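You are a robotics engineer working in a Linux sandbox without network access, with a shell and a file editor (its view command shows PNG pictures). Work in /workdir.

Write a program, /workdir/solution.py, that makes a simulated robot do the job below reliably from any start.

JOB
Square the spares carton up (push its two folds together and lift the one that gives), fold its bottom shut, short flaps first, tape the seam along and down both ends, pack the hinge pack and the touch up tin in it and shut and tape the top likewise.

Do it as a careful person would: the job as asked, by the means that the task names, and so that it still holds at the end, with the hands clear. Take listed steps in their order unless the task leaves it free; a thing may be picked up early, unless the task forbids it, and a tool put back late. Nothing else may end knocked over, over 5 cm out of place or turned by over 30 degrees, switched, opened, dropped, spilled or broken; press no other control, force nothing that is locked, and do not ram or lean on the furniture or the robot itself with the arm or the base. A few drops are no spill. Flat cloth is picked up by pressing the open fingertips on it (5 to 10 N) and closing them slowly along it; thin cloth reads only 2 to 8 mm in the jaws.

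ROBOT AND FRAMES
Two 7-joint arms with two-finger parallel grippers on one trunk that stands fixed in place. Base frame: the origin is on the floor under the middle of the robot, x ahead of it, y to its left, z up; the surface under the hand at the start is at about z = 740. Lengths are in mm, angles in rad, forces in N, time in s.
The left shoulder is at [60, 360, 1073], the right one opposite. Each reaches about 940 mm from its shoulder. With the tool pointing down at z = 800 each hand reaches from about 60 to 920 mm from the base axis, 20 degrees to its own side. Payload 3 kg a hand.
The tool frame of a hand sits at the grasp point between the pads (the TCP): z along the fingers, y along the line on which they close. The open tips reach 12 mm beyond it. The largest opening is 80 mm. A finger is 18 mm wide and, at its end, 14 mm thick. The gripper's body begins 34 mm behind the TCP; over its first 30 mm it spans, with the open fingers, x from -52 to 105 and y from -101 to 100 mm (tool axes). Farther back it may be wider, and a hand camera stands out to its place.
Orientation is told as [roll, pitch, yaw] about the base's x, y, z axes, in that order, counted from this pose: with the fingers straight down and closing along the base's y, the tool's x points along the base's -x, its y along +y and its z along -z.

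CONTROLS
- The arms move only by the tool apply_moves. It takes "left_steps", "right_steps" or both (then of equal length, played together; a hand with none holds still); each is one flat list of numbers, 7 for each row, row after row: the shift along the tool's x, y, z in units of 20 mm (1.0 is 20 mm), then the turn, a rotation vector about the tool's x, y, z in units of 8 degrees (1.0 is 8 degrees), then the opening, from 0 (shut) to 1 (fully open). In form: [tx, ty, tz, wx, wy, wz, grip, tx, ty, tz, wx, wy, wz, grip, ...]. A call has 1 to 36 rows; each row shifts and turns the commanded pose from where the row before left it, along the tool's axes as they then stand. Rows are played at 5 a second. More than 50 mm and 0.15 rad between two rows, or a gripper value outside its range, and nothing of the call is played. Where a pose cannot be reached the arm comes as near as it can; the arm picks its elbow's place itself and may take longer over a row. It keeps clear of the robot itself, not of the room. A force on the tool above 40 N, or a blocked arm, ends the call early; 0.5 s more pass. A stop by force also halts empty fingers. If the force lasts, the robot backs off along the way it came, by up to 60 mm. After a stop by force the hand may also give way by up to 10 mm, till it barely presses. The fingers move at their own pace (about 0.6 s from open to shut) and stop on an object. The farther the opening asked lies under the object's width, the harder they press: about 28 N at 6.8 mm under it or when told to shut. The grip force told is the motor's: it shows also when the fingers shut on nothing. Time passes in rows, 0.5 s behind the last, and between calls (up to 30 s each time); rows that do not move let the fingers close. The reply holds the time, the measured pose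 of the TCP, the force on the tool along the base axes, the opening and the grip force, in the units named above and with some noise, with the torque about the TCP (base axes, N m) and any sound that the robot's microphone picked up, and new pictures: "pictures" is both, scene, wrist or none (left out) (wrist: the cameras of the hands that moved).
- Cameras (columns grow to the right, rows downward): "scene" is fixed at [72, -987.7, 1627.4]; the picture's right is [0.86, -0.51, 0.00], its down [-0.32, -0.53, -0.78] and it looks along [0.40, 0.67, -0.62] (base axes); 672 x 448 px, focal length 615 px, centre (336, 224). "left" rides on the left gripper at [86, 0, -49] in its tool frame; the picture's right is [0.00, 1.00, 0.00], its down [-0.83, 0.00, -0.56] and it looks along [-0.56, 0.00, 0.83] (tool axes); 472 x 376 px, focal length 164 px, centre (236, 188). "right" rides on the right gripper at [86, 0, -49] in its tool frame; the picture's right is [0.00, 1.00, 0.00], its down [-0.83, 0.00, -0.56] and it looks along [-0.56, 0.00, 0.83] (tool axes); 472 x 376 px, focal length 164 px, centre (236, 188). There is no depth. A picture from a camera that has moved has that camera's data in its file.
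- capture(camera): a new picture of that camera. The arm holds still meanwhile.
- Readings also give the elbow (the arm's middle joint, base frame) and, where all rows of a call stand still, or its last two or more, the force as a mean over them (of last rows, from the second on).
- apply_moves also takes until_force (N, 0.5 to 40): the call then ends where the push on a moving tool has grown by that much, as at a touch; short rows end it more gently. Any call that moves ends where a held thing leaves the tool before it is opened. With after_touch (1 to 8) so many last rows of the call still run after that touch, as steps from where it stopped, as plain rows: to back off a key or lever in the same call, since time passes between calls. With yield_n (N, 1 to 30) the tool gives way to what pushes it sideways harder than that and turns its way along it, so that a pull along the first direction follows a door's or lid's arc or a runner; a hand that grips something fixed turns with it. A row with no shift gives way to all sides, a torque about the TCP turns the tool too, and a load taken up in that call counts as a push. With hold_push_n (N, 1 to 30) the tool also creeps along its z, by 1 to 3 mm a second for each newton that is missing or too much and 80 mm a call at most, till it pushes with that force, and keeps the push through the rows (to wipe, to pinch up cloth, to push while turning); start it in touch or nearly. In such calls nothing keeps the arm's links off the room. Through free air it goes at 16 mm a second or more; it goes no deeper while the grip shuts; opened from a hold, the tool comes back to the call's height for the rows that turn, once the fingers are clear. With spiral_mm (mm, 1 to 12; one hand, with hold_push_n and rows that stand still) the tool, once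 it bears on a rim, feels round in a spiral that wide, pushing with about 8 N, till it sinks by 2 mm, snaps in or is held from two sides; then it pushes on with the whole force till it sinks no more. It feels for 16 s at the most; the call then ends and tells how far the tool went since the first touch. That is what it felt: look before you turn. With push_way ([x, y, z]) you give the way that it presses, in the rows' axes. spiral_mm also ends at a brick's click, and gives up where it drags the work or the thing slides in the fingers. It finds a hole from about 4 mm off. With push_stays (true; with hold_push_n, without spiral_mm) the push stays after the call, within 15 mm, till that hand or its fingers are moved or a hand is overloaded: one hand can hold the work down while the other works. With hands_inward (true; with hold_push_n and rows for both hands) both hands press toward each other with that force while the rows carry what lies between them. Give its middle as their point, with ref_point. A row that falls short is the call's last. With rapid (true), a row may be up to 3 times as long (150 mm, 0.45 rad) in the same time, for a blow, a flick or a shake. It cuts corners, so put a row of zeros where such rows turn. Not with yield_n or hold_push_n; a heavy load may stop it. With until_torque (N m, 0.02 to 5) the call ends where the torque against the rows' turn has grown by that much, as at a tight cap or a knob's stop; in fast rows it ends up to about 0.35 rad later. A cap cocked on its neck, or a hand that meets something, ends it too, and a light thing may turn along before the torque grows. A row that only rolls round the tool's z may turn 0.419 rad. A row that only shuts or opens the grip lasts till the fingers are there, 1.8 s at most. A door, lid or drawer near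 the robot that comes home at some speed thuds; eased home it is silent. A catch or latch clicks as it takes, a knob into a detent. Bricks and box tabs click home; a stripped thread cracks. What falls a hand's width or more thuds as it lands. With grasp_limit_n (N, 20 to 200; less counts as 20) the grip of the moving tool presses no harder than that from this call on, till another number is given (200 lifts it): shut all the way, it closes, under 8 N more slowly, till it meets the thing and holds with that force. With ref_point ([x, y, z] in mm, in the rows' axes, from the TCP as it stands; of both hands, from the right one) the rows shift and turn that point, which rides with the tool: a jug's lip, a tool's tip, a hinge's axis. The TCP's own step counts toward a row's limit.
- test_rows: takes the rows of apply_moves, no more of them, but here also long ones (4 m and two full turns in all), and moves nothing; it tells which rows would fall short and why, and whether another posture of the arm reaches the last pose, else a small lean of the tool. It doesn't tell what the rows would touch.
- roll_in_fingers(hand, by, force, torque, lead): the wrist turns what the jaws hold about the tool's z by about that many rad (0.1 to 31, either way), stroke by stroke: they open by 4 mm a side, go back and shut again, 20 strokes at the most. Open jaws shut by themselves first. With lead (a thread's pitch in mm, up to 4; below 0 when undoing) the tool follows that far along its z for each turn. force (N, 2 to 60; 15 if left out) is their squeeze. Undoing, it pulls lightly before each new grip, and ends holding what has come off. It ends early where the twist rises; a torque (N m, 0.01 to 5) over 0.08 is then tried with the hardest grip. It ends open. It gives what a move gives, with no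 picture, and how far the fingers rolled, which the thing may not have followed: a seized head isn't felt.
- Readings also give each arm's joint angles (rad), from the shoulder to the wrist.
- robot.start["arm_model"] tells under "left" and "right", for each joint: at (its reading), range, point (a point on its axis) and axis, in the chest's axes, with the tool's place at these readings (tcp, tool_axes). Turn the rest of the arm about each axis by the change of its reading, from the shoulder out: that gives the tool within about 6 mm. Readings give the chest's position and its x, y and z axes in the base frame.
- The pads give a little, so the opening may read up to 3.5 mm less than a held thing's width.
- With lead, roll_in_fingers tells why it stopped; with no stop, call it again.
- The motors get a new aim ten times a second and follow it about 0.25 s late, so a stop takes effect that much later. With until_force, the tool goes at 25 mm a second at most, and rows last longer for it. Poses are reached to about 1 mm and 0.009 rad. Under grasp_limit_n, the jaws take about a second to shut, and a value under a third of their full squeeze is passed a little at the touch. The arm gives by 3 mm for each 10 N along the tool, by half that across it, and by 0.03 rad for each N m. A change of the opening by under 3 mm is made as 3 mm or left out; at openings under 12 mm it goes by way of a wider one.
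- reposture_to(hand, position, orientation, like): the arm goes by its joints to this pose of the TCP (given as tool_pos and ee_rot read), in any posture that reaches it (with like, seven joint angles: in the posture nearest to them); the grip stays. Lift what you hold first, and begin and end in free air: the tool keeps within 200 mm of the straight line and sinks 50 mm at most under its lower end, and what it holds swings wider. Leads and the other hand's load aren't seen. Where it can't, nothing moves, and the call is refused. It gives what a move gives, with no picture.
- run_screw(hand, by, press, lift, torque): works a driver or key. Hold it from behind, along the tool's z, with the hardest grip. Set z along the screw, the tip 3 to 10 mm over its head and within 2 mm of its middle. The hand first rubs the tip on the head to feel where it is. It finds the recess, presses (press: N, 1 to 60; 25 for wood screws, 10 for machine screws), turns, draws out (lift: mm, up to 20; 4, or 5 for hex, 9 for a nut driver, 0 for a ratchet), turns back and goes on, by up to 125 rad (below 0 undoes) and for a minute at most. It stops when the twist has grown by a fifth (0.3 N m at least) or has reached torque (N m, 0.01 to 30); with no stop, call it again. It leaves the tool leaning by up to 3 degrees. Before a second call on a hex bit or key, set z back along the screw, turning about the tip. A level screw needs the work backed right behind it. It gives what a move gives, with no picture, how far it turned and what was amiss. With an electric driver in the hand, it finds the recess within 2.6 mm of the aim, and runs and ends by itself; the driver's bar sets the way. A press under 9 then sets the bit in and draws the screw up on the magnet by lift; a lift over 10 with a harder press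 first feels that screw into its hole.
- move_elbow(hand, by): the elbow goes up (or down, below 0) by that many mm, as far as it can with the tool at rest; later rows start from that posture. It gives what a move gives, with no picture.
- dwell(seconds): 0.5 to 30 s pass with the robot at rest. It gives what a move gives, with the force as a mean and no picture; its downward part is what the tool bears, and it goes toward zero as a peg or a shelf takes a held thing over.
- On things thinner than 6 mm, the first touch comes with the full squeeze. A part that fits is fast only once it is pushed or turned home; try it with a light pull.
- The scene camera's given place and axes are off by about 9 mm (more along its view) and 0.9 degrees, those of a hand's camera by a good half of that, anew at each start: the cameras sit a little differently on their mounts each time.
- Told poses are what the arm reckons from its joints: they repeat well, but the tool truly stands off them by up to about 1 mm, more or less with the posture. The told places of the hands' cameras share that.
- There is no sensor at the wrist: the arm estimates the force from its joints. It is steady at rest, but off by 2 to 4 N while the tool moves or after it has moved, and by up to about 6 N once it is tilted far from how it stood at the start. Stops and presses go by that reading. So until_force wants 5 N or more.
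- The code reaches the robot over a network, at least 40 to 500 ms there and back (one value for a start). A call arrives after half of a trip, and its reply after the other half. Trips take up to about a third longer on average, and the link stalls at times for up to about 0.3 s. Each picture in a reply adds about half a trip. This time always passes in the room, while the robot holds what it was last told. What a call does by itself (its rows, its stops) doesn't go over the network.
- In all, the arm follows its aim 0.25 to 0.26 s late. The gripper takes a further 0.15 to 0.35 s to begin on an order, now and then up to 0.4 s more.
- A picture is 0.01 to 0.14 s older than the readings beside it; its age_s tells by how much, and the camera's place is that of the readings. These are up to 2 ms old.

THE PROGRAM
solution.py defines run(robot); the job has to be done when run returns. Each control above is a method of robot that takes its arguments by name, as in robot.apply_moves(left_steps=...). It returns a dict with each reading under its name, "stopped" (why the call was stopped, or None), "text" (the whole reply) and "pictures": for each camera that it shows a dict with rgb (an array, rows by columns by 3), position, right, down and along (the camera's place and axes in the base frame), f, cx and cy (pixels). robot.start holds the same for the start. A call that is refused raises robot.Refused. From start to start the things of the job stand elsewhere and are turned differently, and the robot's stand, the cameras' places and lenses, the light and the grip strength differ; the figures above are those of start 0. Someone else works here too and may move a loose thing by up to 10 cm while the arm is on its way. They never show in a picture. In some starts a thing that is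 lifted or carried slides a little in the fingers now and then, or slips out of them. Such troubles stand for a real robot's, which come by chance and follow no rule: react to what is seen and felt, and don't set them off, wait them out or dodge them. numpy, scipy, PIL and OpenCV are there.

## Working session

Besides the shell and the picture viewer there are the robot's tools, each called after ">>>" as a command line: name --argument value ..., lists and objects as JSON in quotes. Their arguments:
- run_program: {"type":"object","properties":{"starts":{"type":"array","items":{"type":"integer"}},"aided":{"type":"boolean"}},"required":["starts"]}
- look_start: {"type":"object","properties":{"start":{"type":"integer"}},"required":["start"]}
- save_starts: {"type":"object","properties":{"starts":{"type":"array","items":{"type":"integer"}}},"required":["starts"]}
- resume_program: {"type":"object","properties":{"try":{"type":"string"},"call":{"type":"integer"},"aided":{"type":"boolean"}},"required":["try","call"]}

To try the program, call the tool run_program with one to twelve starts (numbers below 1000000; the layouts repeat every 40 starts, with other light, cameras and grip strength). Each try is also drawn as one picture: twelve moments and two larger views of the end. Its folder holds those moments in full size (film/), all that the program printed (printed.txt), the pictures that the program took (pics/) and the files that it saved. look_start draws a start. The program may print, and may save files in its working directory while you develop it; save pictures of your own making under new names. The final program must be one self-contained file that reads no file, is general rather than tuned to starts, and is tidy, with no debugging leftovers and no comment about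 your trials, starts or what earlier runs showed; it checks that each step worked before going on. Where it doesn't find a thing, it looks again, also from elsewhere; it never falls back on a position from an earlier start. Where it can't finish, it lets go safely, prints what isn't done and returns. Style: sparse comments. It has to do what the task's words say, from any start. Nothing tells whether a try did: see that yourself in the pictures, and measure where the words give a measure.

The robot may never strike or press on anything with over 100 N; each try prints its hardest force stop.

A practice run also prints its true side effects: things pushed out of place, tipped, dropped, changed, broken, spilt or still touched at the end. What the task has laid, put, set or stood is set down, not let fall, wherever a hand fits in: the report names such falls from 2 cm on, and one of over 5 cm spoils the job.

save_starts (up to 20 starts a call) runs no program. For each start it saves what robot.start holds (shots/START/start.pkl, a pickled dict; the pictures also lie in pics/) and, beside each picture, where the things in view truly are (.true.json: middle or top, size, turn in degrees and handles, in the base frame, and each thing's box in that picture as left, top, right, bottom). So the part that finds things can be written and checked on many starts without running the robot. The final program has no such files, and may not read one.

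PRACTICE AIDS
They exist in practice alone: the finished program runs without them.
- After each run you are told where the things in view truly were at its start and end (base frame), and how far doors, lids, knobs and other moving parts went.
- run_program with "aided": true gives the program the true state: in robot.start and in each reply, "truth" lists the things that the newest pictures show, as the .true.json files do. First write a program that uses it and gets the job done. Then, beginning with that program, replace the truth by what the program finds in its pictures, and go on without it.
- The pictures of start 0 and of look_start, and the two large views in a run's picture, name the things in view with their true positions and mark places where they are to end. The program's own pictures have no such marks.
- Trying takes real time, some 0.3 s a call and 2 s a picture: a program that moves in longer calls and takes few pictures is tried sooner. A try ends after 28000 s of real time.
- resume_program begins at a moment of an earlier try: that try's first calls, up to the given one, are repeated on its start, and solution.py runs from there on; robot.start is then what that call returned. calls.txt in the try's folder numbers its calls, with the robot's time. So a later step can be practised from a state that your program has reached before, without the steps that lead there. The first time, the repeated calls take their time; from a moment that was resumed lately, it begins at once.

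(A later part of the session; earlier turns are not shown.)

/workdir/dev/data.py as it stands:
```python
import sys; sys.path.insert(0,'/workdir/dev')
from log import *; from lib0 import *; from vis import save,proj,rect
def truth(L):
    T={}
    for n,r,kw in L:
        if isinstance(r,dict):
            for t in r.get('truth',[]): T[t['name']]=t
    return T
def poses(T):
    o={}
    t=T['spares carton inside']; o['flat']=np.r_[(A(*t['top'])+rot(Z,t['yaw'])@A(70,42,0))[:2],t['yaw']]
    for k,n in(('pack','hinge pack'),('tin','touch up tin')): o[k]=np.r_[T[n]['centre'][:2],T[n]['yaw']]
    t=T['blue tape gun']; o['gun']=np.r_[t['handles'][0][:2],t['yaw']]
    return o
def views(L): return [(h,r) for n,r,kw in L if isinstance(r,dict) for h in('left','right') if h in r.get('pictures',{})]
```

```bash
cd /workdir && cat src/f_job.py
```

```text
# ---------------------------------------------------------------- the job

LEADING_EDGE = (-9, 0, 12)
TRAILING_EDGE = (9, 0, 12)
GENTLE, HARDEST = 20, 200

# Where the roller's axle stands as it presses the tape on, from the middle of the seam.
FAR_END = [(115, 0, up) for up in (-45, -27, -8)]
SEAM = [(ahead, 0, 14) for ahead in (89, 75, 58, 42, 25, 8, -8, -25, -42, -58, -75, -90)]
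NEAR_END = [(-115, 0, up) for up in (-4, -24, -41)]


class Worker:
    """Looks for the things, and picks them up and puts them down."""

    SURVEY = ((560, 420, 1080, 0), (520, 180, 1050, 0), (600, 130, 1080, 90), (700, 200, 1020, 160), (650, 380, 1060, 90))
    SECOND_SURVEY = ((520, 480, 1120, 60), (480, 250, 1130, 20), (660, 150, 1110, 70))

    def __init__(self, robot):
        self.arms = Arms(robot)
        self.cameras = {hand: Camera() for hand in HANDS}
        self.carton, self.pack, self.tin, self.gun = Carton(), hinge_pack(), touch_up_tin(), Gun()
        self.site = self.gun_home = self.gun_grasp = self.gun_width = None

    def views(self, **waypoints):
        pictures = self.arms.look_from(**waypoints)
        return [View(self.cameras[hand], picture, self.arms.solids(hand)) for hand, picture in pictures.items()]

    def look_round(self, poses):
        return [view for x, y, z, yaw in poses for view in self.views(left=(vec(x, y, z), pointing_down(-yaw), 1),
                                                                      right=(vec(x, -y, z), pointing_down(yaw), 1))]

    def survey(self):
        views = self.look_round(self.SURVEY)
        try:
            self.find_things(views)
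        except Trouble:
            self.find_things(views + self.look_round(self.SECOND_SURVEY))

    def find_things(self, views):
        """Also learns how the cameras sit on their mounts, from the known sizes of the things."""
        mounts = []
        for camera in self.cameras.values():
            vars(camera).update(vars(Camera()))
            learn_tint(camera, [view for view in views if view.camera is camera])
            mounts += [(camera, name, spread) for name, spread in Camera.SPREAD.items()]
        carton = self.carton
        vars(carton).update(next(Plan(views).likely_places(carton)))
        if fit([carton], pose_figures(carton) + mounts, views)[0] < FOUND:
            raise Trouble("the flat carton was not found")
        as_found = slots_show(carton, views)
        carton.yaw += 180
        if slots_show(carton, views) < as_found:
            carton.yaw -= 180
        fit([carton], pose_figures(carton) + mounts, views)
        things = [carton, self.pack, self.tin, self.gun]
        for thing in things[1:]:
            if locate(thing, views) < FOUND:
                raise Trouble(f"the {thing.name} was not found")
        fit(things, [figure for thing in things for figure in pose_figures(thing)] + mounts, views, (3, 2, 2))
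        self.site = Site(views, carton, self.gun, (self.pack, self.tin))

    def free_hands(self):
        return HANDS[:1] if self.arms.holding("right") else HANDS

    def see_carton(self, guesses, **others):
        height = max(corners[:, 2].max() for _, corners in self.carton.solids()) - TABLE
        above = self.carton.at(z=240 + 0.45 * height)
        for aside, apart, yaw in ((vec(0, 0, 0), 125, 0), (vec(-70, 0, 30), 170, 30), (vec(20, 0, 60), 230, -20)):
            poses = {hand: (within_reach(hand, above + aside + side * apart * Y), pointing_down(side * (yaw - 90)), 1)
                     for hand, side in zip(self.free_hands(), (1, -1))}
            if locate(self.carton, self.views(**poses), guesses, **others) >= FOUND:
                return
        raise Trouble("the carton was not found")

    def resting(self, hand, yaw=90):
        side = 1 if hand == "left" else -1
        return self.site.bench + vec(-35, 300 * side, 320), pointing_down(-yaw * side), 1

    def search(self, hand, thing):
        """Looks from high up, then over the whole table, for a thing that may lie in any way."""
        side = 1 if hand == "left" else -1
        guesses = [{"rest": rest, "z": z} for rest in thing.rests for z in (0, 2 * Carton.CARD)]
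        above = within_reach(hand, vec(thing.x, thing.y, TABLE + 270))
        self.arms.move(**{free: [self.resting(free, 45)] for free in self.free_hands()})
        views = [view for yaw in (-90, 0) for view in self.views(**{hand: (above, pointing_down(side * yaw), 1)})]
        if locate(thing, views, guesses) < FOUND and locate(thing, self.look_round(self.SURVEY), guesses) < FOUND:
            raise Trouble(f"the {thing.name} was not found")

    def hover(self, hand, thing, grasp):
        """Follows the thing till it is seen to lie under the hand; grasp() gives the pose to take it in."""
        for turn in (0, 25, -25, 0):
            point, axes = grasp()
            quality = locate(thing, self.views(**{hand: (point + 130 * Z, axes @ rot(Z, turn), 1)}))
            moved = np.linalg.norm(grasp()[0] - point)
            if quality >= FOUND and moved < 12:
                return grasp()
            if moved > 120:
                break
        raise Trouble(f"the {thing.name} is not where it was")

    def has_moved(self, hand, thing, waypoint):
        seen, views = copy.copy(thing), self.views(**{hand: waypoint})
        in_place = fit([seen], pose_figures(seen), views, (4, 2, 2))[0]
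        return locate(seen, views) > in_place + 0.2 and np.linalg.norm(seen.at() - thing.at()) > 10

    def grasp_yaw(self, thing):
        if thing is self.pack or thing.rest != "base":
            return wrap(thing.yaw - 20, 180) - 70
        return self.site.best_yaw(thing, self.pack)

    def grasp_of(self, thing):
        axes, (_, length, height) = pointing_down(self.grasp_yaw(thing)), thing.size()
        distance, outward = from_shoulder("left", thing.at())
        nearer = np.clip((distance - REACH - 50) / 2, 0, length / 2 - 28) * (outward @ axes[:, 0])
        point = thing.at(z=min(height, 52 if thing.rest == "base" else 44)) + (6 * (thing is self.pack) - nearer) * axes[:, 0]
        return point, leaning_out("left", point, axes)

    def pick(self, thing):
        """Lifts the pack or the tin with the left hand; returns the hand's pose about the thing's foot, at yaw zero."""
        arms = self.arms
        point, axes = self.grasp_of(thing)
        overhead = within_reach("left", vec(*point[:2], arms.aim["left"][0][2]))
        arms.move(left=[(overhead, axes, 1)], right=[self.resting("right")])
        point, axes = self.hover("left", thing, lambda: self.grasp_of(thing))
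        arms.move(left=[(point + up * Z, axes, 1) for up in (130, 40)], step=25)
        if not arms.move(left=[(point, axes, 1)], step=5, until_force=14):
            raise Trouble(f"something is in the way of the {thing.name}")
        arms.grip("left", 0, grasp_limit_n=GENTLE)
        if abs(arms.width("left") - thing.size()[0]) > 4 or self.has_moved("left", thing, arms.aim["left"]):
            raise Trouble(f"the {thing.name} sits badly in the hand")
        arms.shift(left=15 * Z, step=4)
        return placed(0, -self.grasp_yaw(thing), (point - thing.at(), axes, 0))

    def set_aside(self, thing):
        arms = self.arms
        hold = self.pick(thing)
        place, yaw = self.site.waiting_place(thing, self.pack if thing is self.tin else self.tin, hold)
        arms.shift(left=55 * Z, step=15)
        arms.move(left=[placed(place + up * Z, yaw, hold) for up in (70, 15)], step=20)
        arms.shift(left=-15 * Z, step=2, until_force=6)
        arms.grip("left", 1)
        arms.shift(left=40 * Z, step=20)
        thing.x, thing.y, thing.z, thing.yaw = place[0], place[1], 0, yaw + 90
        self.hover("left", thing, lambda: self.grasp_of(thing))

    def gun_raised(self, gun, share, up=0.0, opening=0.0):
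        """Turns the gun toward upright on its nose, which would droop in the fingers if lifted flat."""
        turn = Gun.attitude(gun.heading() * (1 - share) - 25 * share, 25 * share, 60 * share)
        distance, outward = from_shoulder("right", gun.at())
        nearer = max(0, distance + 145 - REACH) * min(1, 2 * share)
        nose = gun.at(*Gun.ROLLER[:2], up + 12 * np.hypot(*turn[2, :2])) - nearer * outward
        return nose + turn @ (self.gun_grasp - Gun.ROLLER * (1, 1, 0)), turn @ DOWN, opening

    def gun_carried(self, gun):
        point, axes, opening = self.gun_raised(gun, 1, 30)
        return vec(self.site.bench[0], *point[1:]), axes, opening

    def hover_over_gun(self):
        self.hover("right", self.gun, lambda: (self.gun.at(90, 0, 45), pointing_down(self.gun.heading())))

    def take_gun(self, gun):
        arms = self.arms
        arms.move(right=[self.resting("right", 45)])
        self.hover_over_gun()
        self.gun_grasp = vec(60, 0, 28)
        if self.has_moved("right", gun, self.gun_raised(gun, 0, 55, 1)):
            raise Trouble("the tape gun is not where it was")
        if not arms.move(right=[self.gun_raised(gun, 0, 0, 0.6)], step=5, until_force=14):
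            raise Trouble("something is in the way of the tape gun")
        arms.grip("right", 0, grasp_limit_n=HARDEST)
        self.gun_grasp = rot(Z, -gun.yaw) @ (arms.pose("right")[0] - gun.at()) * (1, 0, 1)
        self.gun_width = arms.width("right")
        if abs(self.gun_width - 22) > 3:
            arms.grip("right", 0.6)
            raise Trouble("the tape gun sits badly in the hand")
        self.gun_home = self.gun_home or copy.copy(gun)
        arms.move(right=[self.gun_raised(gun, share) for share in np.linspace(0.07, 1, 14)])
        arms.move(right=[self.gun_raised(gun, 1, 25), self.gun_carried(gun)], step=15)

    def gun_has_slid(self):
        """The handle's butt shows in the hand's camera only once the gun has slid far forward in the fingers."""
        view, = self.views(right=self.arms.aim["right"])
        point, axes = self.arms.pose("right")
        fan = np.array([[(back, aside * back, 13) for aside in np.linspace(-0.2, 0.2, 5)] for back in range(96)])
        blue = sample(view.colours["blue"], view.project(point + fan @ axes.T)).max(1) > 0.5
        butt = np.argmax(np.cumsum(blue - 0.6))
        if 10 < butt < 88:
            self.gun_grasp[0] = Gun.BUTT + butt
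        return 10 < butt < 88

    def put_gun_back(self, gun):
        arms, home = self.arms, self.gun_home
        arms.move(right=[self.gun_carried(home)], step=25)
        self.gun_has_slid()
        arms.move(right=[self.gun_raised(home, 1, 25)], step=25)
        arms.move(right=[self.gun_raised(home, share, 1) for share in np.linspace(1, 0, 15) ** 1.5], step=10)
        arms.grip("right", 0.6)
        arms.shift(right=70 * Z, step=25)
        vars(gun).update(vars(home))
        self.hover_over_gun()
        if np.linalg.norm(gun.at(100) - home.at(100)) < 30 and abs(wrap(gun.yaw - home.yaw)) < 18:
            self.gun_home = None
        arms.move(right=[self.resting("right")])

    def gun_lies_ready(self):
        gun, home = self.gun, self.gun_home or self.gun
        astray = np.linalg.norm(gun.at(*Gun.ROLL) - home.at(*Gun.ROLL))
        return gun.rest == "base" and astray < 90 and abs(wrap(gun.yaw - home.yaw)) < 75

    def gun_hold(self):
        """Where to take a fallen gun: by its roller if the handle points away, out of reach."""
        handle, roller = (from_shoulder("right", self.gun.under(point))[0] for point in (Gun.HANDLE, Gun.ROLLER))
        reach = REACH + WRIST * sin(min(0, Gun.LEANS[self.gun.rest][0]))
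        return Gun.ROLLER if handle > max(roller + 60, reach) else Gun.HANDLE

    def retrieve_gun(self, gun):
        """Drags a fallen gun back to its place; by its handle, it is also rolled up to a quarter turn toward its side plate."""
        arms, hold = self.arms, self.gun_hold()
        bench, home = self.site.bench, (self.gun_home or gun).at(130, 55)
        corners = np.concatenate([corners for _, corners in gun.parts()]) - Gun.ROLL
        pitch, roll = Gun.LEANS[gun.rest]
        start = vec(*gun.under(Gun.ROLL)[:2], gun.heading(), pitch, roll)
        if hold is Gun.HANDLE:
            finish, lean = vec(max(home[0], bench[0] + 115), home[1], -30, *Gun.TIPPED[gun.rest]), max(pitch, 0)
        else:
            finish, lean = vec(bench[0], bench[1] - 320, 90, pitch, roll), pitch

        def held(dragged, rolled, back=0, opening=0):
            x, y, *angles = start + (finish - start) * (dragged, dragged, dragged ** 2, rolled, rolled)
            turn = Gun.attitude(*angles)
            point = vec(x, y, TABLE - min(corners @ turn[2])) + turn @ (hold - Gun.ROLL)
            return tip_at(point, turn @ rot(X, -roll) @ rot(Y, -lean) @ DOWN, opening, back * Z)

        arms.move(right=[self.resting("right", 45), held(0, 0, TABLE + 240 - held(0, 0)[0][2], 1)])
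        if not arms.move(right=[held(0, 0, 0, 1)], step=5, until_force=14):
            raise Trouble("something is in the way of the tape gun")
        arms.grip("right", 0, grasp_limit_n=HARDEST)
        shares = np.linspace(0, 1, 16)
        arms.move(right=[held(share, 0, 2) for share in shares] + [held(1, share) for share in shares], step=15)
        arms.grip("right", 1)
        arms.move(right=[held(1, 1, 60, 1)], step=8)
        arms.shift(right=(TABLE + 280 - arms.aim["right"][0][2]) * Z)
        gun.x, gun.y = finish[:2]
        self.search("right", gun)


class Job(Worker):
    def __init__(self, robot):
        super().__init__(robot)
        self.waiting = [self.pack, self.tin]
        self.stuck = {"bottom": set(), "top": set()}

    def slide_flat(self):
        """Presses on the flat carton and slides it toward where it can be squared."""
        carton = self.carton
        turn = wrap(-90 - carton.yaw)
        shift = (self.site.pivot if abs(turn) > 8 else self.site.squaring) - carton.at()
        turn = np.clip(turn, -70, 70) if np.linalg.norm(shift) < 30 else 0

        def pressing(hand, share, height, out=95):
            yaw = (share - 0.5) * turn + 180 * (hand == "right")
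            return placed(carton.at(z=height) + share * shift, yaw, (out * Y, inward(0), 0.6))

        able = [hand for hand in HANDS if np.allclose(within_reach(hand, pressing(hand, 0, 0)[0]), pressing(hand, 0, 0)[0])]
        hands, out = (HANDS, 95) if len(able) == 2 else (["left" if carton.y > 0 else "right"], 0)

        def go(stages, step):
            self.arms.move(**{hand: [pressing(hand, *stage, out) if hand in hands else self.resting(hand) for stage in stages]
                              for hand in HANDS}, step=step)

        go([(0, 100), (0, 40)], 40)
        go([(0, 20)], 5)
        go([(share, 20) for share in np.linspace(0.1, 1, 10)], 8)
        go([(1, 60)], 15)
        carton.x, carton.y, carton.yaw = carton.x + shift[0], carton.y + shift[1], carton.yaw + turn

    def square(self):
        """Pushes the folds together, lifts the right one and takes it past upright, as the card springs back."""
        arms, carton = self.arms, self.carton
        origin, yaw = carton.at(-100 - 70 * cos(carton.corner)), carton.yaw + 90
< truncated lines 282-445 >
...aw, 180)
        missed = []

        def roller(point, pitch, outward=0 * Z, press=0.0):
            """A load on the roller pries the fingers apart and turns the gun in them; the wrist makes up for that."""
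            gun = rot(Y, pitch) @ rot(X, 90)
            arm = gun @ (Gun.ROLLER - self.gun_grasp)
            pried = np.interp(arms.width("right") - self.gun_width, (0.1, 0.3, 4), (0, 1.8, 12))
            pried *= np.sign(np.cross(arm, outward)[1])
            return placed(top, yaw, (point - outward * press - arm, rot(Y, -pried) @ gun @ DOWN, 0))

        def lay(spots, pitch, outward, press, more):
            """Rolls to and fro, pressing harder, wherever no tape is heard to come off the roll."""
            for spot in spots:
                for attempt in range(5):
                    points = [spot + by * np.cross(outward, Y) for by in ((-6, 6, 0) if attempt else (0,))]
                    arms.move(right=[roller(point, pitch, outward, press + more * attempt) for point in points], step=5)
                    if "rip" in arms.heard or spot in stuck:
                        stuck.add(spot)
                        break
                else:
                    missed.append(spot)
                if len(missed) > 1:
                    arms.move(right=[roller(spot + 8 * outward, pitch)], step=5, turn=3)
                    raise Trouble("it does not take")
                arms.heard.clear()

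        def feel_length():
            """Sets the roller down on the top, to learn how far the gun has crept out of the fingers."""
            for up in (22, 18, 14, 10):
                arms.move(right=[roller((89, 0, up), 86)] * 2, step=4)
                if (arms.pose("right")[0] - arms.aim["right"][0])[2] > 3.5:
                    break
            self.gun_grasp += X * (roller((89, 0, 12.5), 86)[0] - arms.pose("right")[0])[2]

        def on_flaps(up, opening=1.0):
            return placed(top, yaw, tip_at(vec(-75, 0, up), rot(Z, 90) @ inward(30), opening, TRAILING_EDGE))

        def on_side(up, ahead=-20, aside=55):
            return placed(top, yaw, tip_at(vec(ahead, aside, up), inward(35), 1, TRAILING_EDGE))

        arms.move(left=[on_flaps(80)])
        arms.move(left=[on_flaps(-3)], step=6)
        arms.move(left=[on_flaps(-7, 0.6)], step=2)
        arms.heard.clear()
        arms.move(right=[roller((115, -190, TABLE + 45 - top[2]), 40), roller((120, -130, 40), 60),
                         roller((135, 0, 40), 100)], step=30)
        if self.gun_has_slid():
            raise Trouble("the gun has slid in the fingers")
        arms.move(right=[roller((128, 0, -45), 100)], step=30)
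        lay(FAR_END, 100, X, 9, 2)
        arms.move(right=[roller(FAR_END[-1], 100)], step=5, turn=3)
        arms.move(right=[roller((121, 0, 8), 100), roller((118, 0, 28), 92), roller((89, 0, 28), 86)], step=10)
        feel_length()
        lay(SEAM[:5], 86, Z, 4, 1.5)
        arms.shift(right=6 * Z, step=3)
        arms.move(left=[on_flaps(60, 0.6)], step=10)
        arms.move(left=[on_side(90, -130, 160), on_side(40)])
        arms.move(left=[on_side(-7)], step=6)
        arms.shift(right=-6 * Z, step=3)
        lay(SEAM[5:], 84, Z, 4, 1.5)
        arms.move(right=[roller((-95, 0, 19), 80), roller((-120, 0, 17), 50), roller((-121, 0, -4), 20)], step=12)
        lay(NEAR_END, 20, -X, 3, 1.5)
        for pitch in (30, *range(48, 65, 3)):
            arms.move(right=[roller((-115, 0, -37), pitch, -X, 2)], step=6)
            if "snap" in arms.heard:
                break
        arms.move(right=[roller((-145, 0, -37), 47)], step=15)

    def lay_on_end(self):
        """Holds the carton between the hands by its long walls and rolls it away from the robot."""
        arms, carton = self.arms, self.carton
        askew = wrap(carton.yaw, 180)
        start = carton.middle() + rot(Z, askew) @ vec(-40, 0, 27)
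        finish = self.site.bench + vec(35, 0, 144)

        def sides(*stages):
            return {hand: [placed(start + (finish - start) * roll / 90 + up * Z, askew * (1 - roll / 90),
                                  tip_at(side * out * Y, rot(Y, roll) @ rot(Z, 90 - 90 * side) @ inward(90), 0.8, (0, 0, 12)))
                           for roll, out, up in stages] for hand, side in zip(HANDS, (1, -1))}

        arms.opposed(start, askew, [(vec(0, 135, 80), inward(30), 0.8)])
        arms.move(**sides((0, 100, 0), (0, 80, 0)))
        arms.move(**sides((0, 68, 0)), step=3)
        arms.move(**sides(*[(roll, 68, 10 + 144 * (sin(roll) + cos(roll) - 1)) for roll in range(0, 91, 5)]), step=12)
        arms.move(**sides((90, 68, 0), (90, 80, 0)), step=3)
        arms.move(**sides((90, 130, 20)))
        arms.opposed(finish, 0, [(vec(0, 180, 120), inward(30), 0.8)])
        carton.rest, carton.yaw = "end", 0
        carton.x, carton.y, _ = finish - 27 * X

    def stand_on_bottom(self):
        self.tip_up(self.carton.at(-98, 0, 205.25), 207)
        self.carton.rest = "bottom"

    def long_flap_push(self, angle, radius, tilt, edge, side):
        point = vec(0, 71.75, 4) + rot(X, angle) @ vec(0, 2 * side, radius)
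        return tip_at(point, inward(tilt), 0.8, edge)

    def spread_long_flaps(self):
        origin, yaw = self.rim()[0], wrap(self.carton.yaw, 180)
        self.arms.opposed(origin, yaw, [tip_at(vec(0, out, up), inward(20), 0.8, TRAILING_EDGE)
                                        for out, up in ((100, 115), (58, 104), (58, 49))], step=20)
        self.arms.opposed(origin, yaw, [self.long_flap_push(-angle, 50, 20, TRAILING_EDGE, -1) for angle in range(10, 71, 10)], step=5)
        self.arms.opposed(origin, yaw, [tip_at(vec(0, 100, 95), inward(10), 0.8, TRAILING_EDGE)], step=8)
        self.carton.top_long = -33

    def put_in(self, thing):
        """Lowers it into the free half of the carton, as deep as the hand fits between the flaps."""
        arms, carton = self.arms, self.carton
        below = self.pick(thing)[0][2]
        far_half = thing is self.tin and self.pack.x < carton.x
        askew = wrap(carton.yaw, 180)
        outward = rot(Z, askew) @ (X if far_half else -X)
        yaw = askew if far_half else askew - 179.5

        def over(out, up):
            return carton.at(z=up) + out * outward, pointing_down(yaw), 0

        arms.shift(left=170 * Z, step=25)
        halfway = (arms.aim["left"][0] + over(37, 185 + below)[0]) / 2, pointing_down((self.grasp_yaw(thing) + yaw) / 2), 0
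        arms.move(left=[halfway, over(37, 185 + below), over(37, 125)], step=25)
        arms.move(left=[over(37, 112), over(46, 106), over(46, 80)], step=6)
        arms.shift(left=-8 * Z, step=2)
        arms.grip("left", 0.85)
        arms.shift(left=130 * Z, step=15)
        thing.x, thing.y, thing.z, thing.yaw = *over(48, 0)[0][:2], 2 * Carton.CARD, yaw + 90
        if locate(thing, self.views(left=arms.aim["left"])) < FAINT:
            raise Trouble(f"the {thing.name} is not seen in the carton")

    def raise_long_flaps(self):
        origin, yaw = self.rim()[0], wrap(self.carton.yaw, 180)

        def finger(out, up, tilt):
            return tip_at(vec(0, out, up), inward(tilt), 0.8, LEADING_EDGE)

        self.arms.opposed(origin, yaw, [finger(135, 105, 5), finger(135, 54, 5)], step=20)
        self.arms.opposed(origin, yaw, [finger(90, 54, 10), finger(70, 52, 15), finger(66, 52, 20)], step=6)
        self.arms.opposed(origin, yaw, [finger(95, 54, 20), finger(110, 100, 10)], step=10)
        self.carton.top_long = -6

    def drag(self, end, place, yaw):
        """Pinches the near (-1) or far (1) short flap and slides the open carton to this place and yaw."""
        arms, carton = self.arms, self.carton
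        start, askew = self.rim()[0], wrap(carton.yaw, 180)
        shift, turn = (place - start) * (1, 1, 0), yaw - askew

        def flap(share, up, opening):
            return placed(start + shift * share, askew + turn * share, (vec(101.75 * end, 0, up), inward(0), opening))

        arms.move(left=[flap(0, 130, 0.6)], right=[self.resting("right")])
        arms.move(left=[flap(0, 54, 0.6)], step=20)
        arms.grip("left", 0, grasp_limit_n=GENTLE)
        arms.move(left=[flap(share, 57, 0) for share in np.linspace(0, 1, 31)], step=15)
        arms.move(left=[flap(1, 54, 0)])
        arms.grip("left", 0.5)
        arms.shift(left=70 * Z)
        carton.x, carton.y, carton.yaw = place[0], place[1], carton.yaw + turn

    def turn_seam_across(self):
        self.drag(1, self.site.bench, 90)

    def slide_carton(self, y):
        self.drag(-1, vec(self.site.bench[0], y, TABLE), 0)

    # -------- the order of work

    def look(self, before):
        """Fits the carton as the last step should have left it, else as it was before or one roll further."""
        carton = self.carton
        figures = {"corner": 10} if carton.corner > 5 and not carton.taped else {}
        upper = {"top": "bottom", "bottom": "top"}.get(carton.rest)
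        if upper and upper not in carton.taped:
            figures.update({upper + "_short": 10, upper + "_long": 20, "long_skew": 10})
        rolled = [{"rest": rest} for last, rest in itertools.pairwise(carton.rests) if last == before["rest"]]
        self.see_carton([before, *rolled], **figures)

    def squaring_step(self):
        carton = self.carton
        if carton.corner >= Carton.SQUARED:
            return self.stand_on_top_flaps,
        if carton.corner >= Carton.FLAT:
            return self.square,
        for thing in self.waiting[::-1]:
            if self.site.in_the_way(thing) or Site.far_off(thing):
                return self.set_aside, thing
        ready = abs(wrap(carton.yaw + 90)) < 4 and np.linalg.norm(carton.at() - self.site.squaring) < 14
        return (self.square if ready else self.slide_flat),

    def packing_step(self):
        carton, thing = self.carton, self.waiting[0]
        ahead, aside, _ = thing.at() - carton.at()
        clear = np.clip(thing.y - 240 * np.sign(aside), self.site.bench[1] - 150, self.site.bench[1] + 120)
        if abs(ahead) < 215 and abs(aside) < 220 and abs(clear - carton.y) > 20:
            return self.slide_carton, round(clear, -1)
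        if Site.far_off(thing):
            return self.set_aside, thing
        return (self.spread_long_flaps,) if carton.top_long > -20 else (self.put_in, thing)

    def closing_step(self, end):
        carton = self.carton
        short, long = getattr(carton, end + "_short"), getattr(carton, end + "_long")
        across = abs(wrap(carton.yaw, 180)) > 45
        if long < 20 and not across:
            if np.linalg.norm(carton.at() - self.site.bench) > 40:
                return self.slide_carton, self.site.bench[1]
            return (self.raise_long_flaps if long < -16 else self.turn_seam_across),
        if long < 20:
            return (self.fold_short_flaps if short < 25 else self.fold_long_flaps), end
        if across and end not in carton.creased:
            return self.crease_long_flaps, end
        if abs(wrap(carton.yaw, 180)) > 5 or abs(carton.y - self.site.bench[1]) > 30:
            return self.turn_seam_ahead,
        return self.tape, end

    def carton_step(self):
        carton = self.carton
        if carton.rest == "side":
            return self.squaring_step()
        if "bottom" not in carton.taped:
            return self.closing_step("bottom")
        if carton.rest == "top":
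            return (self.lay_on_end if abs(carton.y - self.site.bench[1]) < 60 else self.turn_seam_ahead),
        if carton.rest == "end":
            return self.stand_on_bottom,
        if self.waiting:
            return self.packing_step()
        return () if "top" in carton.taped else self.closing_step("top")

    def fetching_step(self):
        carton, gun = self.carton, self.gun
        if self.gun_lies_ready():
            return self.take_gun, gun
        crowded = carton.gap_to(gun.under(self.gun_hold())) < 135 and carton.y < self.site.bench[1] + 80
        return (self.make_room,) if crowded else (self.retrieve_gun, gun)

    def next_step(self):
        """The step that the state last seen calls for, and what it acts on."""
        step, armed = self.carton_step(), self.arms.holding("right")
        if self.tape in step:
            return step if armed else self.fetching_step()
        if self.gun_home:
            return (self.put_gun_back, self.gun) if armed else self.fetching_step()
        return step

    def recover(self, trouble, thing=None):
        arms, hand = self.arms, "right" if thing is self.gun else "left"
        last_held = arms.pose(hand)[0] if arms.aim[hand][2] == 0 and not arms.holding(hand) else None
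        if isinstance(trouble, Blocked):
            with contextlib.suppress(Trouble):
                arms.retrace()
        arms.back_off(self.free_hands())
        if thing and hand in self.free_hands():
            if last_held is not None:
                thing.x, thing.y, _ = last_held
            self.search(hand, thing)

    def do(self):
        self.survey()
        tries = collections.Counter()
        while planned := self.next_step():
            step, *what = planned
            name = step.__name__.replace("_", " ")
            tries[planned, self.carton.taped] += 1
            if tries[planned, self.carton.taped] > (8 if step == self.slide_flat else 5):
                raise Trouble(f"the step '{name}' does not work")
            before = dict(vars(self.carton))
            self.arms.trail.clear()
            try:
                step(*what)
            except Trouble as trouble:
                print(f"Could not {name}: {trouble}.")
                things = [self.gun] if step == self.tape else [thing for thing in what if isinstance(thing, Thing)]
                with contextlib.suppress(Blocked):
                    self.recover(trouble, *things)
            self.look(before)
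            for hand in self.free_hands():
                self.arms.raise_elbow(hand)
            self.waiting = [thing for thing in self.waiting if not self.carton.holds(thing)]

    def left_to_do(self):
        carton = self.carton
        return (["square the carton"] * (carton.corner < Carton.SQUARED)
                + ["shut and tape the bottom"] * ("bottom" not in carton.taped)
                + [f"pack the {thing.name}" for thing in self.waiting]
                + ["shut and tape the top"] * ("top" not in carton.taped)
                + ["put the tape gun back"] * bool(self.gun_home))


def run(robot):
    job = Job(robot)
    try:
        job.do()
        print("The carton is packed, and shut and taped at both ends.")
    except (Trouble, robot.Refused) as trouble:
        with contextlib.suppress(Trouble, robot.Refused):
            if job.gun_home and job.arms.holding("right"):
                job.put_gun_back(job.gun)
        with contextlib.suppress(Trouble, robot.Refused):
            job.arms.back_off(HANDS)
        print(f"Stopped, as {trouble}. Still to do: {', '.join(job.left_to_do()) or 'nothing'}.")
```

```bash
cd /workdir && cat src/a_base.py; cat dev/held.py; cat dev/trace.py; cat dev/t.py
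```

```text
"""Squares up the spares carton, tapes its bottom, packs it and tapes its top.

Lengths are in mm and angles in degrees, in the base frame unless said otherwise.
"""
import collections
import contextlib
import copy
import functools
import itertools
import re

import cv2
import numpy as np
from scipy.spatial.transform import Rotation

TABLE = 740.0
HANDS = ("left", "right")
X, Y, Z = np.eye(3)
DOWN = np.diag([-1.0, 1.0, -1.0])


class Trouble(Exception):
    """A step did not work."""


class Blocked(Trouble):
    """A hand could not go where it was sent."""


def vec(*values):
    return np.array(values, float)


def sin(angle):
    return np.sin(np.radians(angle))


def cos(angle):
    return np.cos(np.radians(angle))


def rot(axis, angle):
    x, y, z = axis
    cross = np.array([[0, -z, y], [z, 0, -x], [-y, x, 0]])
    return np.eye(3) + sin(angle) * cross + (1 - cos(angle)) * cross @ cross


def wrap(angle, period=360):
    return (angle + period / 2) % period - period / 2


def ramp(value, zero, one):
    return np.clip((value - zero) / (one - zero), 0, 1)


def block(xs, ys, zs):
    return np.array(list(itertools.product(xs, ys, zs)), float)


def drum(x, y, radius, zs):
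    return np.array([(x + radius * cos(a), y + radius * sin(a), z) for a in range(0, 360, 15) for z in zs])


exec(open('/workdir/dev/t.py').read())
import os
def collect():
    D=[]
    for d in sorted(glob.glob('/workdir/runs/06[5-9]*')+glob.glob('/workdir/runs/07*')):
        if not os.path.exists(d+'/see.pkl'): continue
        txt=open(d+'/out.txt').read(); ks=re.findall(r'#(\d+) (?:gun_has_slid|see_grasp).*?in\[([^\]]*)\] p(\S+) d(\S+)',txt)
        if not ks: continue
        L=load(d); S=[s for s in sees(d) if len(s['cams'])==2][-1]; c=Camera(); vars(c).update(S['cams'][1])
        for k,tx,p,dr in ks:
            r=L[int(k)][1]
            if 'right' in r['pictures']: D.append((d[-12:],int(k),vars(c),{k:v for k,v in r.items() if k!='truth'},vec(*tx.split(),p,dr)))
    pickle.dump(D,open('/tmp/held.pkl','wb'))
if not os.path.exists('/tmp/held.pkl'): collect()
D=pickle.load(open('/tmp/held.pkl','rb'))
def mk(cv,r):
    c=Camera(); vars(c).update(cv); view=View(c,r['pictures']['right'],own_hand0(r,'right'))
    point=vec(*r['right_tool_pos']); axes=Rotation.from_euler('xyz',r['right_ee_rot']).as_matrix()@DOWN
    view.place,view.axes=DOWN@axes.T@(view.place-point)+(TABLE+14)*Z,view.axes@axes@DOWN
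    return view
if __name__=='__main__':
  for d,k,cv,r,t in D:
    view=mk(cv,r); res=[]; t0=time.time()
    for x in range(-60,61,10):
      for z in (0,-8):
        h=Thing('handle',[('blue',block((-59,71),(-10.8,10.8),(15,43)))]); h.x=x; h.z=z
        res.append((fit([h],pose_figures(h,z=10),[view])[0],-h.x,-h.y,-h.z,h.yaw))
    b=max(res); print(d,k,'q%.2f'%b[0],t,'err',vec(*b[1:4])-t[:3],'%.1fs'%(time.time()-t0))

# ---- development only: tracing
import sys as _sys, pickle as _pk
np.set_printoptions(precision=1,suppress=True,linewidth=250)
_S=dict(n=0,T={},arms=None)
def _f(v): return '['+' '.join(f'{x:.0f}' for x in v)+']'
def _who():
    f=_sys._getframe(2); o=[]
    while f:
        if f.f_code.co_name not in("look_from","views","<listcomp>","move",'_move','shift','grip','opposed','_locate','f','apply_moves','<lambda>'): return f'{f.f_code.co_name}:{f.f_lineno}'
        f=f.f_back
def _T(r): return {t['name'].replace('spares carton ','').replace('spares carton','front wall'):t for t in r.get('truth',[])}
class _Tr:
    def __init__(s,r): s._r=r; s.start=r.start; s.Refused=r.Refused
    def __getattr__(s,name):
        def f(**kw):
            assert _S['n']<700,'too many calls'
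            r=getattr(s._r,name)(**kw); _S['n']+=1; T=_S['T']=_T(r)
            o=f"#{_S['n']} {_who()} t{r.get('clock',0):.0f}"
            for h in HANDS:
                if h+'_tool_pos' in r and (h+'_steps' in kw or name!='apply_moves' or np.linalg.norm(r[h+'_wrist_force'])>7):
                    o+=f" {h[0].upper()}{_f(r[h+'_tool_pos'])} F{_f(r[h+'_wrist_force'])}"+(f" w{r[h+'_gripper_width']}" if r[h+'_grasp_force']>3 else '')
            o+=' '+' '.join(''.join(w[0] for w in k.split())+f"={t['now']:.0f}" for k,t in sorted(T.items()) if 'now' in t and abs(t['now'])>=1 and k.split()[-1] in('flap','wall') and k not in('back wall','right wall'))
            for h,nm in(('right','blue tape gun'),('left','hinge pack'),('left','touch up tin')):
                g=T.get(nm)
                if g and r.get(h+'_grasp_force',0)>3 and r[h+'_gripper_width']>15:
                    p=vec(*r[h+'_tool_pos']); G=Rotation.from_euler('xyz',r[h+'_ee_rot']).as_matrix(); c=vec(*g['centre']); q=vec(*g.get('handles',[c])[0])
                    if np.linalg.norm(q-p)<90:
                        o+=' in'+_f(G.T@(p-q)); c=G.T@(c-q)
                        o+=' p%.0f d%.0f'%(np.degrees(np.arctan2(c[1],c[0]))-10.6,-np.degrees(np.arctan2(c[2],c[0]))) if h=='right' else f" t{g.get('tilt')}"
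            odd=[l for l in r['text'].split('\n') if not l.startswith(('clock','left_','right_','chest','stops so far','left joints allow','right joints allow'))]
            print(o,' | '.join(odd).replace('the force on the tool changed by as much as was asked; the commanded pose now lies on the row\'s line, as far along as the tool got','touch')[:200])
            return r
        return f
def _true(thing):
    T=_S['T']
    if thing.name=='spares carton':
        for a,b in(('front wall','back wall'),('left wall','right wall')):
            if a in T and b in T:
                p,q=vec(*T[a]['centre']),vec(*T[b]['centre']); y=T.get('front wall',{}).get('yaw',np.nan)
                return np.r_[(p+q)[:2]/2,y]
        return
    t=T.get({'tape gun':'blue tape gun'}.get(thing.name,thing.name))
    if t: return np.r_[(t['handles'][0] if 'handles' in t else t['centre'])[:2],t['yaw']]
_locate0=locate
def _locate(thing,views,guesses=(),**others):
    before=dict(vars(thing)); q=_locate0(thing,views,guesses,**others); t=_true(thing); p=vec(thing.x,thing.y,thing.yaw)
    print(f"   SEE {thing.name} q{q:.2f} {p}",{k:round(getattr(thing,k)) for k in others},'' if t is None else f'err {wrap(p-t,vec(9999,9999,min(90,thing.period)))}')
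    with open('see.pkl','ab') as f: _pk.dump(dict(n=_S['n'],before=before,after=dict(vars(thing)),q=q,guesses=guesses,others=others,cams=[dict(vars(v.camera)) for v in views],who=_who()),f)
    return q
locate=_locate
_run0=run
def run(robot): _run0(_Tr(robot))
import sys,glob,time; sys.path.insert(0,'/workdir/dev')
from data import dirs,load,truth,poses,save
import data
for f in sorted(glob.glob('/workdir/src/*.py')): exec(compile(open(f).read(),f,'exec'))
np.set_printoptions(precision=2,suppress=True,linewidth=200)
def own_hand0(r,h):
    p=vec(*r[h+'_tool_pos']); R=Rotation.from_euler('xyz',r[h+'_ee_rot']).as_matrix()@DOWN; w=r[h+'_gripper_width']/2
    P=[np.r_[block((-13,13),(s*(w-6),s*(w+19)),(16,)),block((-15,15),(s*(w+8),s*(w+55)),(-34,))] for s in(1,-1)]+[block((-30,26),(-101,101),(-31,-80))]
    return [q@R.T+p for q in P]
def mkviews(L,cams=None,sel=None):
    cams=cams or {h:Camera() for h in HANDS}
    V=[]
    for h,r in data.views(L):
        v=View(cams[h],r['pictures'][h],own_hand0(r,h)); v.h=h; v.r=r; V.append(v)
    for h in HANDS:
        if cams[h].tint is None: learn_tint(cams[h],[v for v in V if v.h==h])
    return cams,V
def draw(v,things,sc=2,crop=None,col=None):
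    im=v.rgb.astype(np.uint8) if col is None else np.repeat((v.colours[col]*255).astype(np.uint8)[...,None],3,2)
    im=(im*(.6+.4*v.clear[...,None])).astype(np.uint8)
    im=cv2.resize(im,None,fx=sc,fy=sc,interpolation=cv2.INTER_CUBIC); allp=[]
    for t in things:
        S=t.solids(); P=v.project(np.concatenate([c for _,c in S])); i,j,s,n,c=v.outline(S); allp.append(P)
        for p in P[i]*(1-s)+P[j]*s: cv2.circle(im,tuple(np.round(((p+.5)*sc-.5)*16).astype(int).tolist()),12,(255,0,255),-1,cv2.LINE_AA,4)
    if crop:
        P=np.concatenate(allp); c=((P.min(0)+P.max(0))/2*sc); im=cv2.getRectSubPix(im,crop,(float(round(c[0]))+.5,float(round(c[1]))+.5))
    return im[::-1,::-1].copy()
import pickle
def sees(d):
    o=[]
    with open(d+'/see.pkl','rb') as f:
        while True:
            try: o.append(pickle.load(f))
            except EOFError: return o
def seeviews(L,s):
    r=L[s['n']][1]; V=[]
    for h,cv in zip([h for h in HANDS if h in r['pictures']],s['cams']):
        c=Camera(); vars(c).update(cv); V.append(View(c,r['pictures'][h],own_hand0(r,h)))
    return V
```

```bash
cd /workdir && sed -n 280,420p src/f_job.py
```

```text
        arms, carton = self.arms, self.carton
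        origin, yaw = carton.at(-100 - 70 * cos(carton.corner)), carton.yaw + 90

        def folds(*stages):
            return {"left": [placed(origin, yaw, tip_at(left, inward(tilt), 0.3, LEADING_EDGE))
                             for left, tilt, _ in stages],
                    "right": [placed(origin, yaw, tip_at(right, rot(Z, 180) @ inward(8), 0.3, LEADING_EDGE))
                              for _, _, right in stages]}

        def flat(squeeze, left_up=0, right_up=0):
            return vec(0, -squeeze, 3 + left_up), 8, vec(0, squeeze - 340, 9 + right_up)

        def opened(corner, gap=0, up=0):
            tilt, squeeze = np.clip(corner - 50, 8, 32), np.interp(corner, (22, 35, 50), (6, 3, 2)) - gap
            return (vec(0, -squeeze, 3.5 + up + max(0, 18 * sin(tilt) - 2.5)), tilt,
                    vec(0, squeeze - 200 - 140 * cos(corner), 3.5 + up + 140 * sin(corner)))

        def lift_fold():
            arms.move(**folds(flat(-10, 90, 90), flat(-10, 15, 15)))
            for squeeze in (9.5, 12, 14.5):
                arms.move(**folds(flat(-10), flat(-5)), step=5)
                idle = arms.force("left") - arms.force("right")
                arms.move(**folds(flat(squeeze)), step=2)
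                arms.move(**folds(flat(squeeze, 0, 12)), step=3)
                if (arms.force("left") - arms.force("right") - idle)[1] > 14:
                    return arms.shift(right=vec(0, 2, 24), step=3)
                arms.move(**folds(flat(-10, 0, 15)), step=6)
            raise Trouble("the fold does not lift")

        if carton.corner < Carton.FLAT:
            lift_fold()
            point, axes = arms.pose("left")
            origin[1] = (point + axes @ LEADING_EDGE)[1]
        else:
            arms.move(**folds(opened(carton.corner, 25, 130), opened(carton.corner, 15)), step=25)
        corners = [corner for corner in (22, 26, *range(30, 111, 5), 105, 100, 95, 90) if corner > carton.corner - 3]
        arms.move(**folds(*map(opened, corners)), step=6)
        arms.shift(right=vec(0, -15, 15), step=3)
        arms.shift(left=vec(0, 30, 80), right=vec(0, -60, 20), step=10)
        arms.shift(left=vec(0, 0, 100), right=vec(0, 0, 50))
        carton.corner = 80
        carton.x, carton.y, _ = origin + rot(Z, yaw) @ vec(0, -112, 0)

    def tip_up(self, flap, depth):
        """Pinches the level upper flap at flap and stands the carton up over its far edge, on the bench."""
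        arms, carton = self.arms, self.carton
        askew = wrap(carton.yaw, 90)
        ahead = rot(Z, askew) @ X
        edge = carton.at() + ahead * max(((corners - carton.at()) @ ahead).max() for _, corners in carton.solids())
        level = rot(Y, -90) @ inward(0)
        offset = rot(Z, -askew) @ (flap - edge)

        def rolled(angle):
            pivot = edge + (self.site.bench - depth / 2 * X - edge) * angle / 90 + min(angle, 90 - angle, 6) * Z
            return placed(pivot, askew * (1 - angle / 90), (rot(Y, angle) @ offset, rot(Y, angle) @ level, 0))

        arms.move(left=[(flap + vec(-70, 20, 80), inward(0), 0.7)], right=[self.resting("right")])
        arms.move(left=[placed(flap, askew, (-55 * X, level, 0.7))])
        arms.shift(left=55 * ahead, step=14)
        arms.grip("left", 0, grasp_limit_n=GENTLE)
        arms.move(left=[rolled(angle) for angle in range(5, 91, 5)])
        arms.grip("left", 0.5)
        arms.shift(left=60 * Z)
        carton.x, carton.y, _ = self.site.bench
        carton.yaw -= askew

    def stand_on_top_flaps(self):
        carton = self.carton
        self.tip_up(carton.at(70 * cos(carton.corner), -102, 5.25 + 140 * sin(carton.corner)), 145)
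        carton.rest = "top"

    def rim(self):
        """The middle of the upper short creases, and the turn that takes the base's y along the seam."""
        return self.carton.middle() + Carton.SHORT_HINGE * Z, wrap(self.carton.yaw + 90, 180)

    def fold_short_flaps(self, end):
        def finger(out, up, tilt=77):
            return tip_at(vec(0, out, up), inward(tilt), 0.6, TRAILING_EDGE)

        def folding(angle, radius):
            return finger(101.75 - radius * sin(angle) + 2 * cos(angle), radius * cos(angle) + 2 * sin(angle))

        arms, rim = self.arms, self.rim()
        arms.opposed(*rim, [finger(150, 120, 20), finger(125, 45)])
        arms.opposed(*rim, [folding(*stage) for stage in ((-8, 42), (10, 42), (30, 42), (50, 40), (70, 38), (90, 36))], step=6)
        arms.opposed(*rim, [finger(66, 20), finger(72, 50), finger(125, 60)], step=10)
        arms.opposed(*rim, [finger(150, 120, 20)])
        vars(self.carton).update({"corner": 89, end + "_short": 45})

    def fold_long_flaps(self, end):
        """One finger of each hand holds a short flap down while the other draws a long flap in over it."""
        def inner(out, up, roll=0, opening=1.0, tilt=77, aside=0):
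            return tip_at(vec(aside, out, up), inward(tilt) @ rot(Z, roll), opening, (9, -40 * opening - 14, 12))

        arms, rim = self.arms, self.rim()
        arms.opposed(*rim, [inner(150, 120, tilt=20), inner(125, 55, aside=8)])
        arms.opposed(*rim, [inner(77, 45, aside=8), inner(77, 30), inner(70, 14), inner(67, -2), inner(67, -2, 20)], step=6)
        closing = np.linspace(1, 0.2, 21)
        arms.opposed(*rim, [inner(67, -2, np.interp(o, (0.6, 0.75, 0.9, 1), (45, 42, 35, 20)), o) for o in closing], step=1.5)
        arms.opposed(*rim, [inner(67, -2, 45, o) for o in np.linspace(0.25, 0.8, 9)], step=1.5)
        arms.opposed(*rim, [inner(67, 20, 45, 0.8), inner(125, 25, 45, 0.8)], step=7)
        arms.opposed(*rim, [inner(150, 120, tilt=20, aside=-50)])
        vars(self.carton).update({"corner": 90, end + "_short": 88, end + "_long": 33, "long_skew": 0})

    def crease_long_flaps(self, end):
        def outer(out, aside, up, roll, tilt=77):
            return tip_at(vec(aside, out, up), inward(tilt) @ rot(Z, roll), 1, (9, 40, 12))

        arms, rim = self.arms, self.rim()
        arms.opposed(*rim, [outer(150, 48, 120, 0, 20), outer(125, 48, 75, -25)])
        arms.opposed(*rim, [outer(72, 48, 75, -25)], step=15)
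        arms.opposed(*rim, [outer(72, 46, 40, -25), outer(72, 42, 22, -20), outer(72, 40, 4, 0)], step=5)
        arms.opposed(*rim, [outer(72, 40, 80, 0)], step=8)
        arms.opposed(*rim, [outer(150, 40, 120, 0, 20)])
        vars(self.carton).update({end + "_long": 42, "long_skew": 0})
        self.carton.creased += (end,)

    def turn_seam_ahead(self, aside=0):
        """Turns the carton between the hands till the seam points at the robot, or as far as they reach."""
        arms, carton = self.arms, self.carton
        start, askew = self.rim()[0] - 30 * Z, wrap(carton.yaw, 90)
        finish = vec(*self.site.bench[:2], start[2]) + aside * Y
        reachable = 90 if finish[0] < 600 else 55
        across = abs(wrap(carton.yaw, 180)) > 45
        wall, turn = (100, reachable if finish[1] < 0 else -reachable) if across else (70, 0)

        def ends(*stages):
            return {hand: [placed(start + (finish - start) * min(1, 4 * share), askew + (turn - askew) * share + half_turn,
                                  tip_at(vec(0, wall + gap, up), inward(15), 0.9, LEADING_EDGE)) for share, gap, up in stages]
                    for hand, half_turn in zip(HANDS, (0, 180))}

        arms.move(**ends((0, 35, 110), (0, 20, 0)))
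        arms.move(**ends((0, -1, 0), (0, -1, 8)), step=4)
        arms.move(**ends(*[(share, -1, 8) for share in np.linspace(0, 1, 31)]), step=15)
        arms.move(**ends((1, -1, 0), (1, 11, 0)), step=4)
        arms.move(**ends((1, 11, 30)), step=10)
        arms.move(**ends((1, 11, 110), (0.7, 18, 130), (0.35, 30, 150)))
        carton.x, carton.y, carton.yaw = finish[0], finish[1], 0

    def make_room(self):
        self.turn_seam_ahead(aside=120)
```

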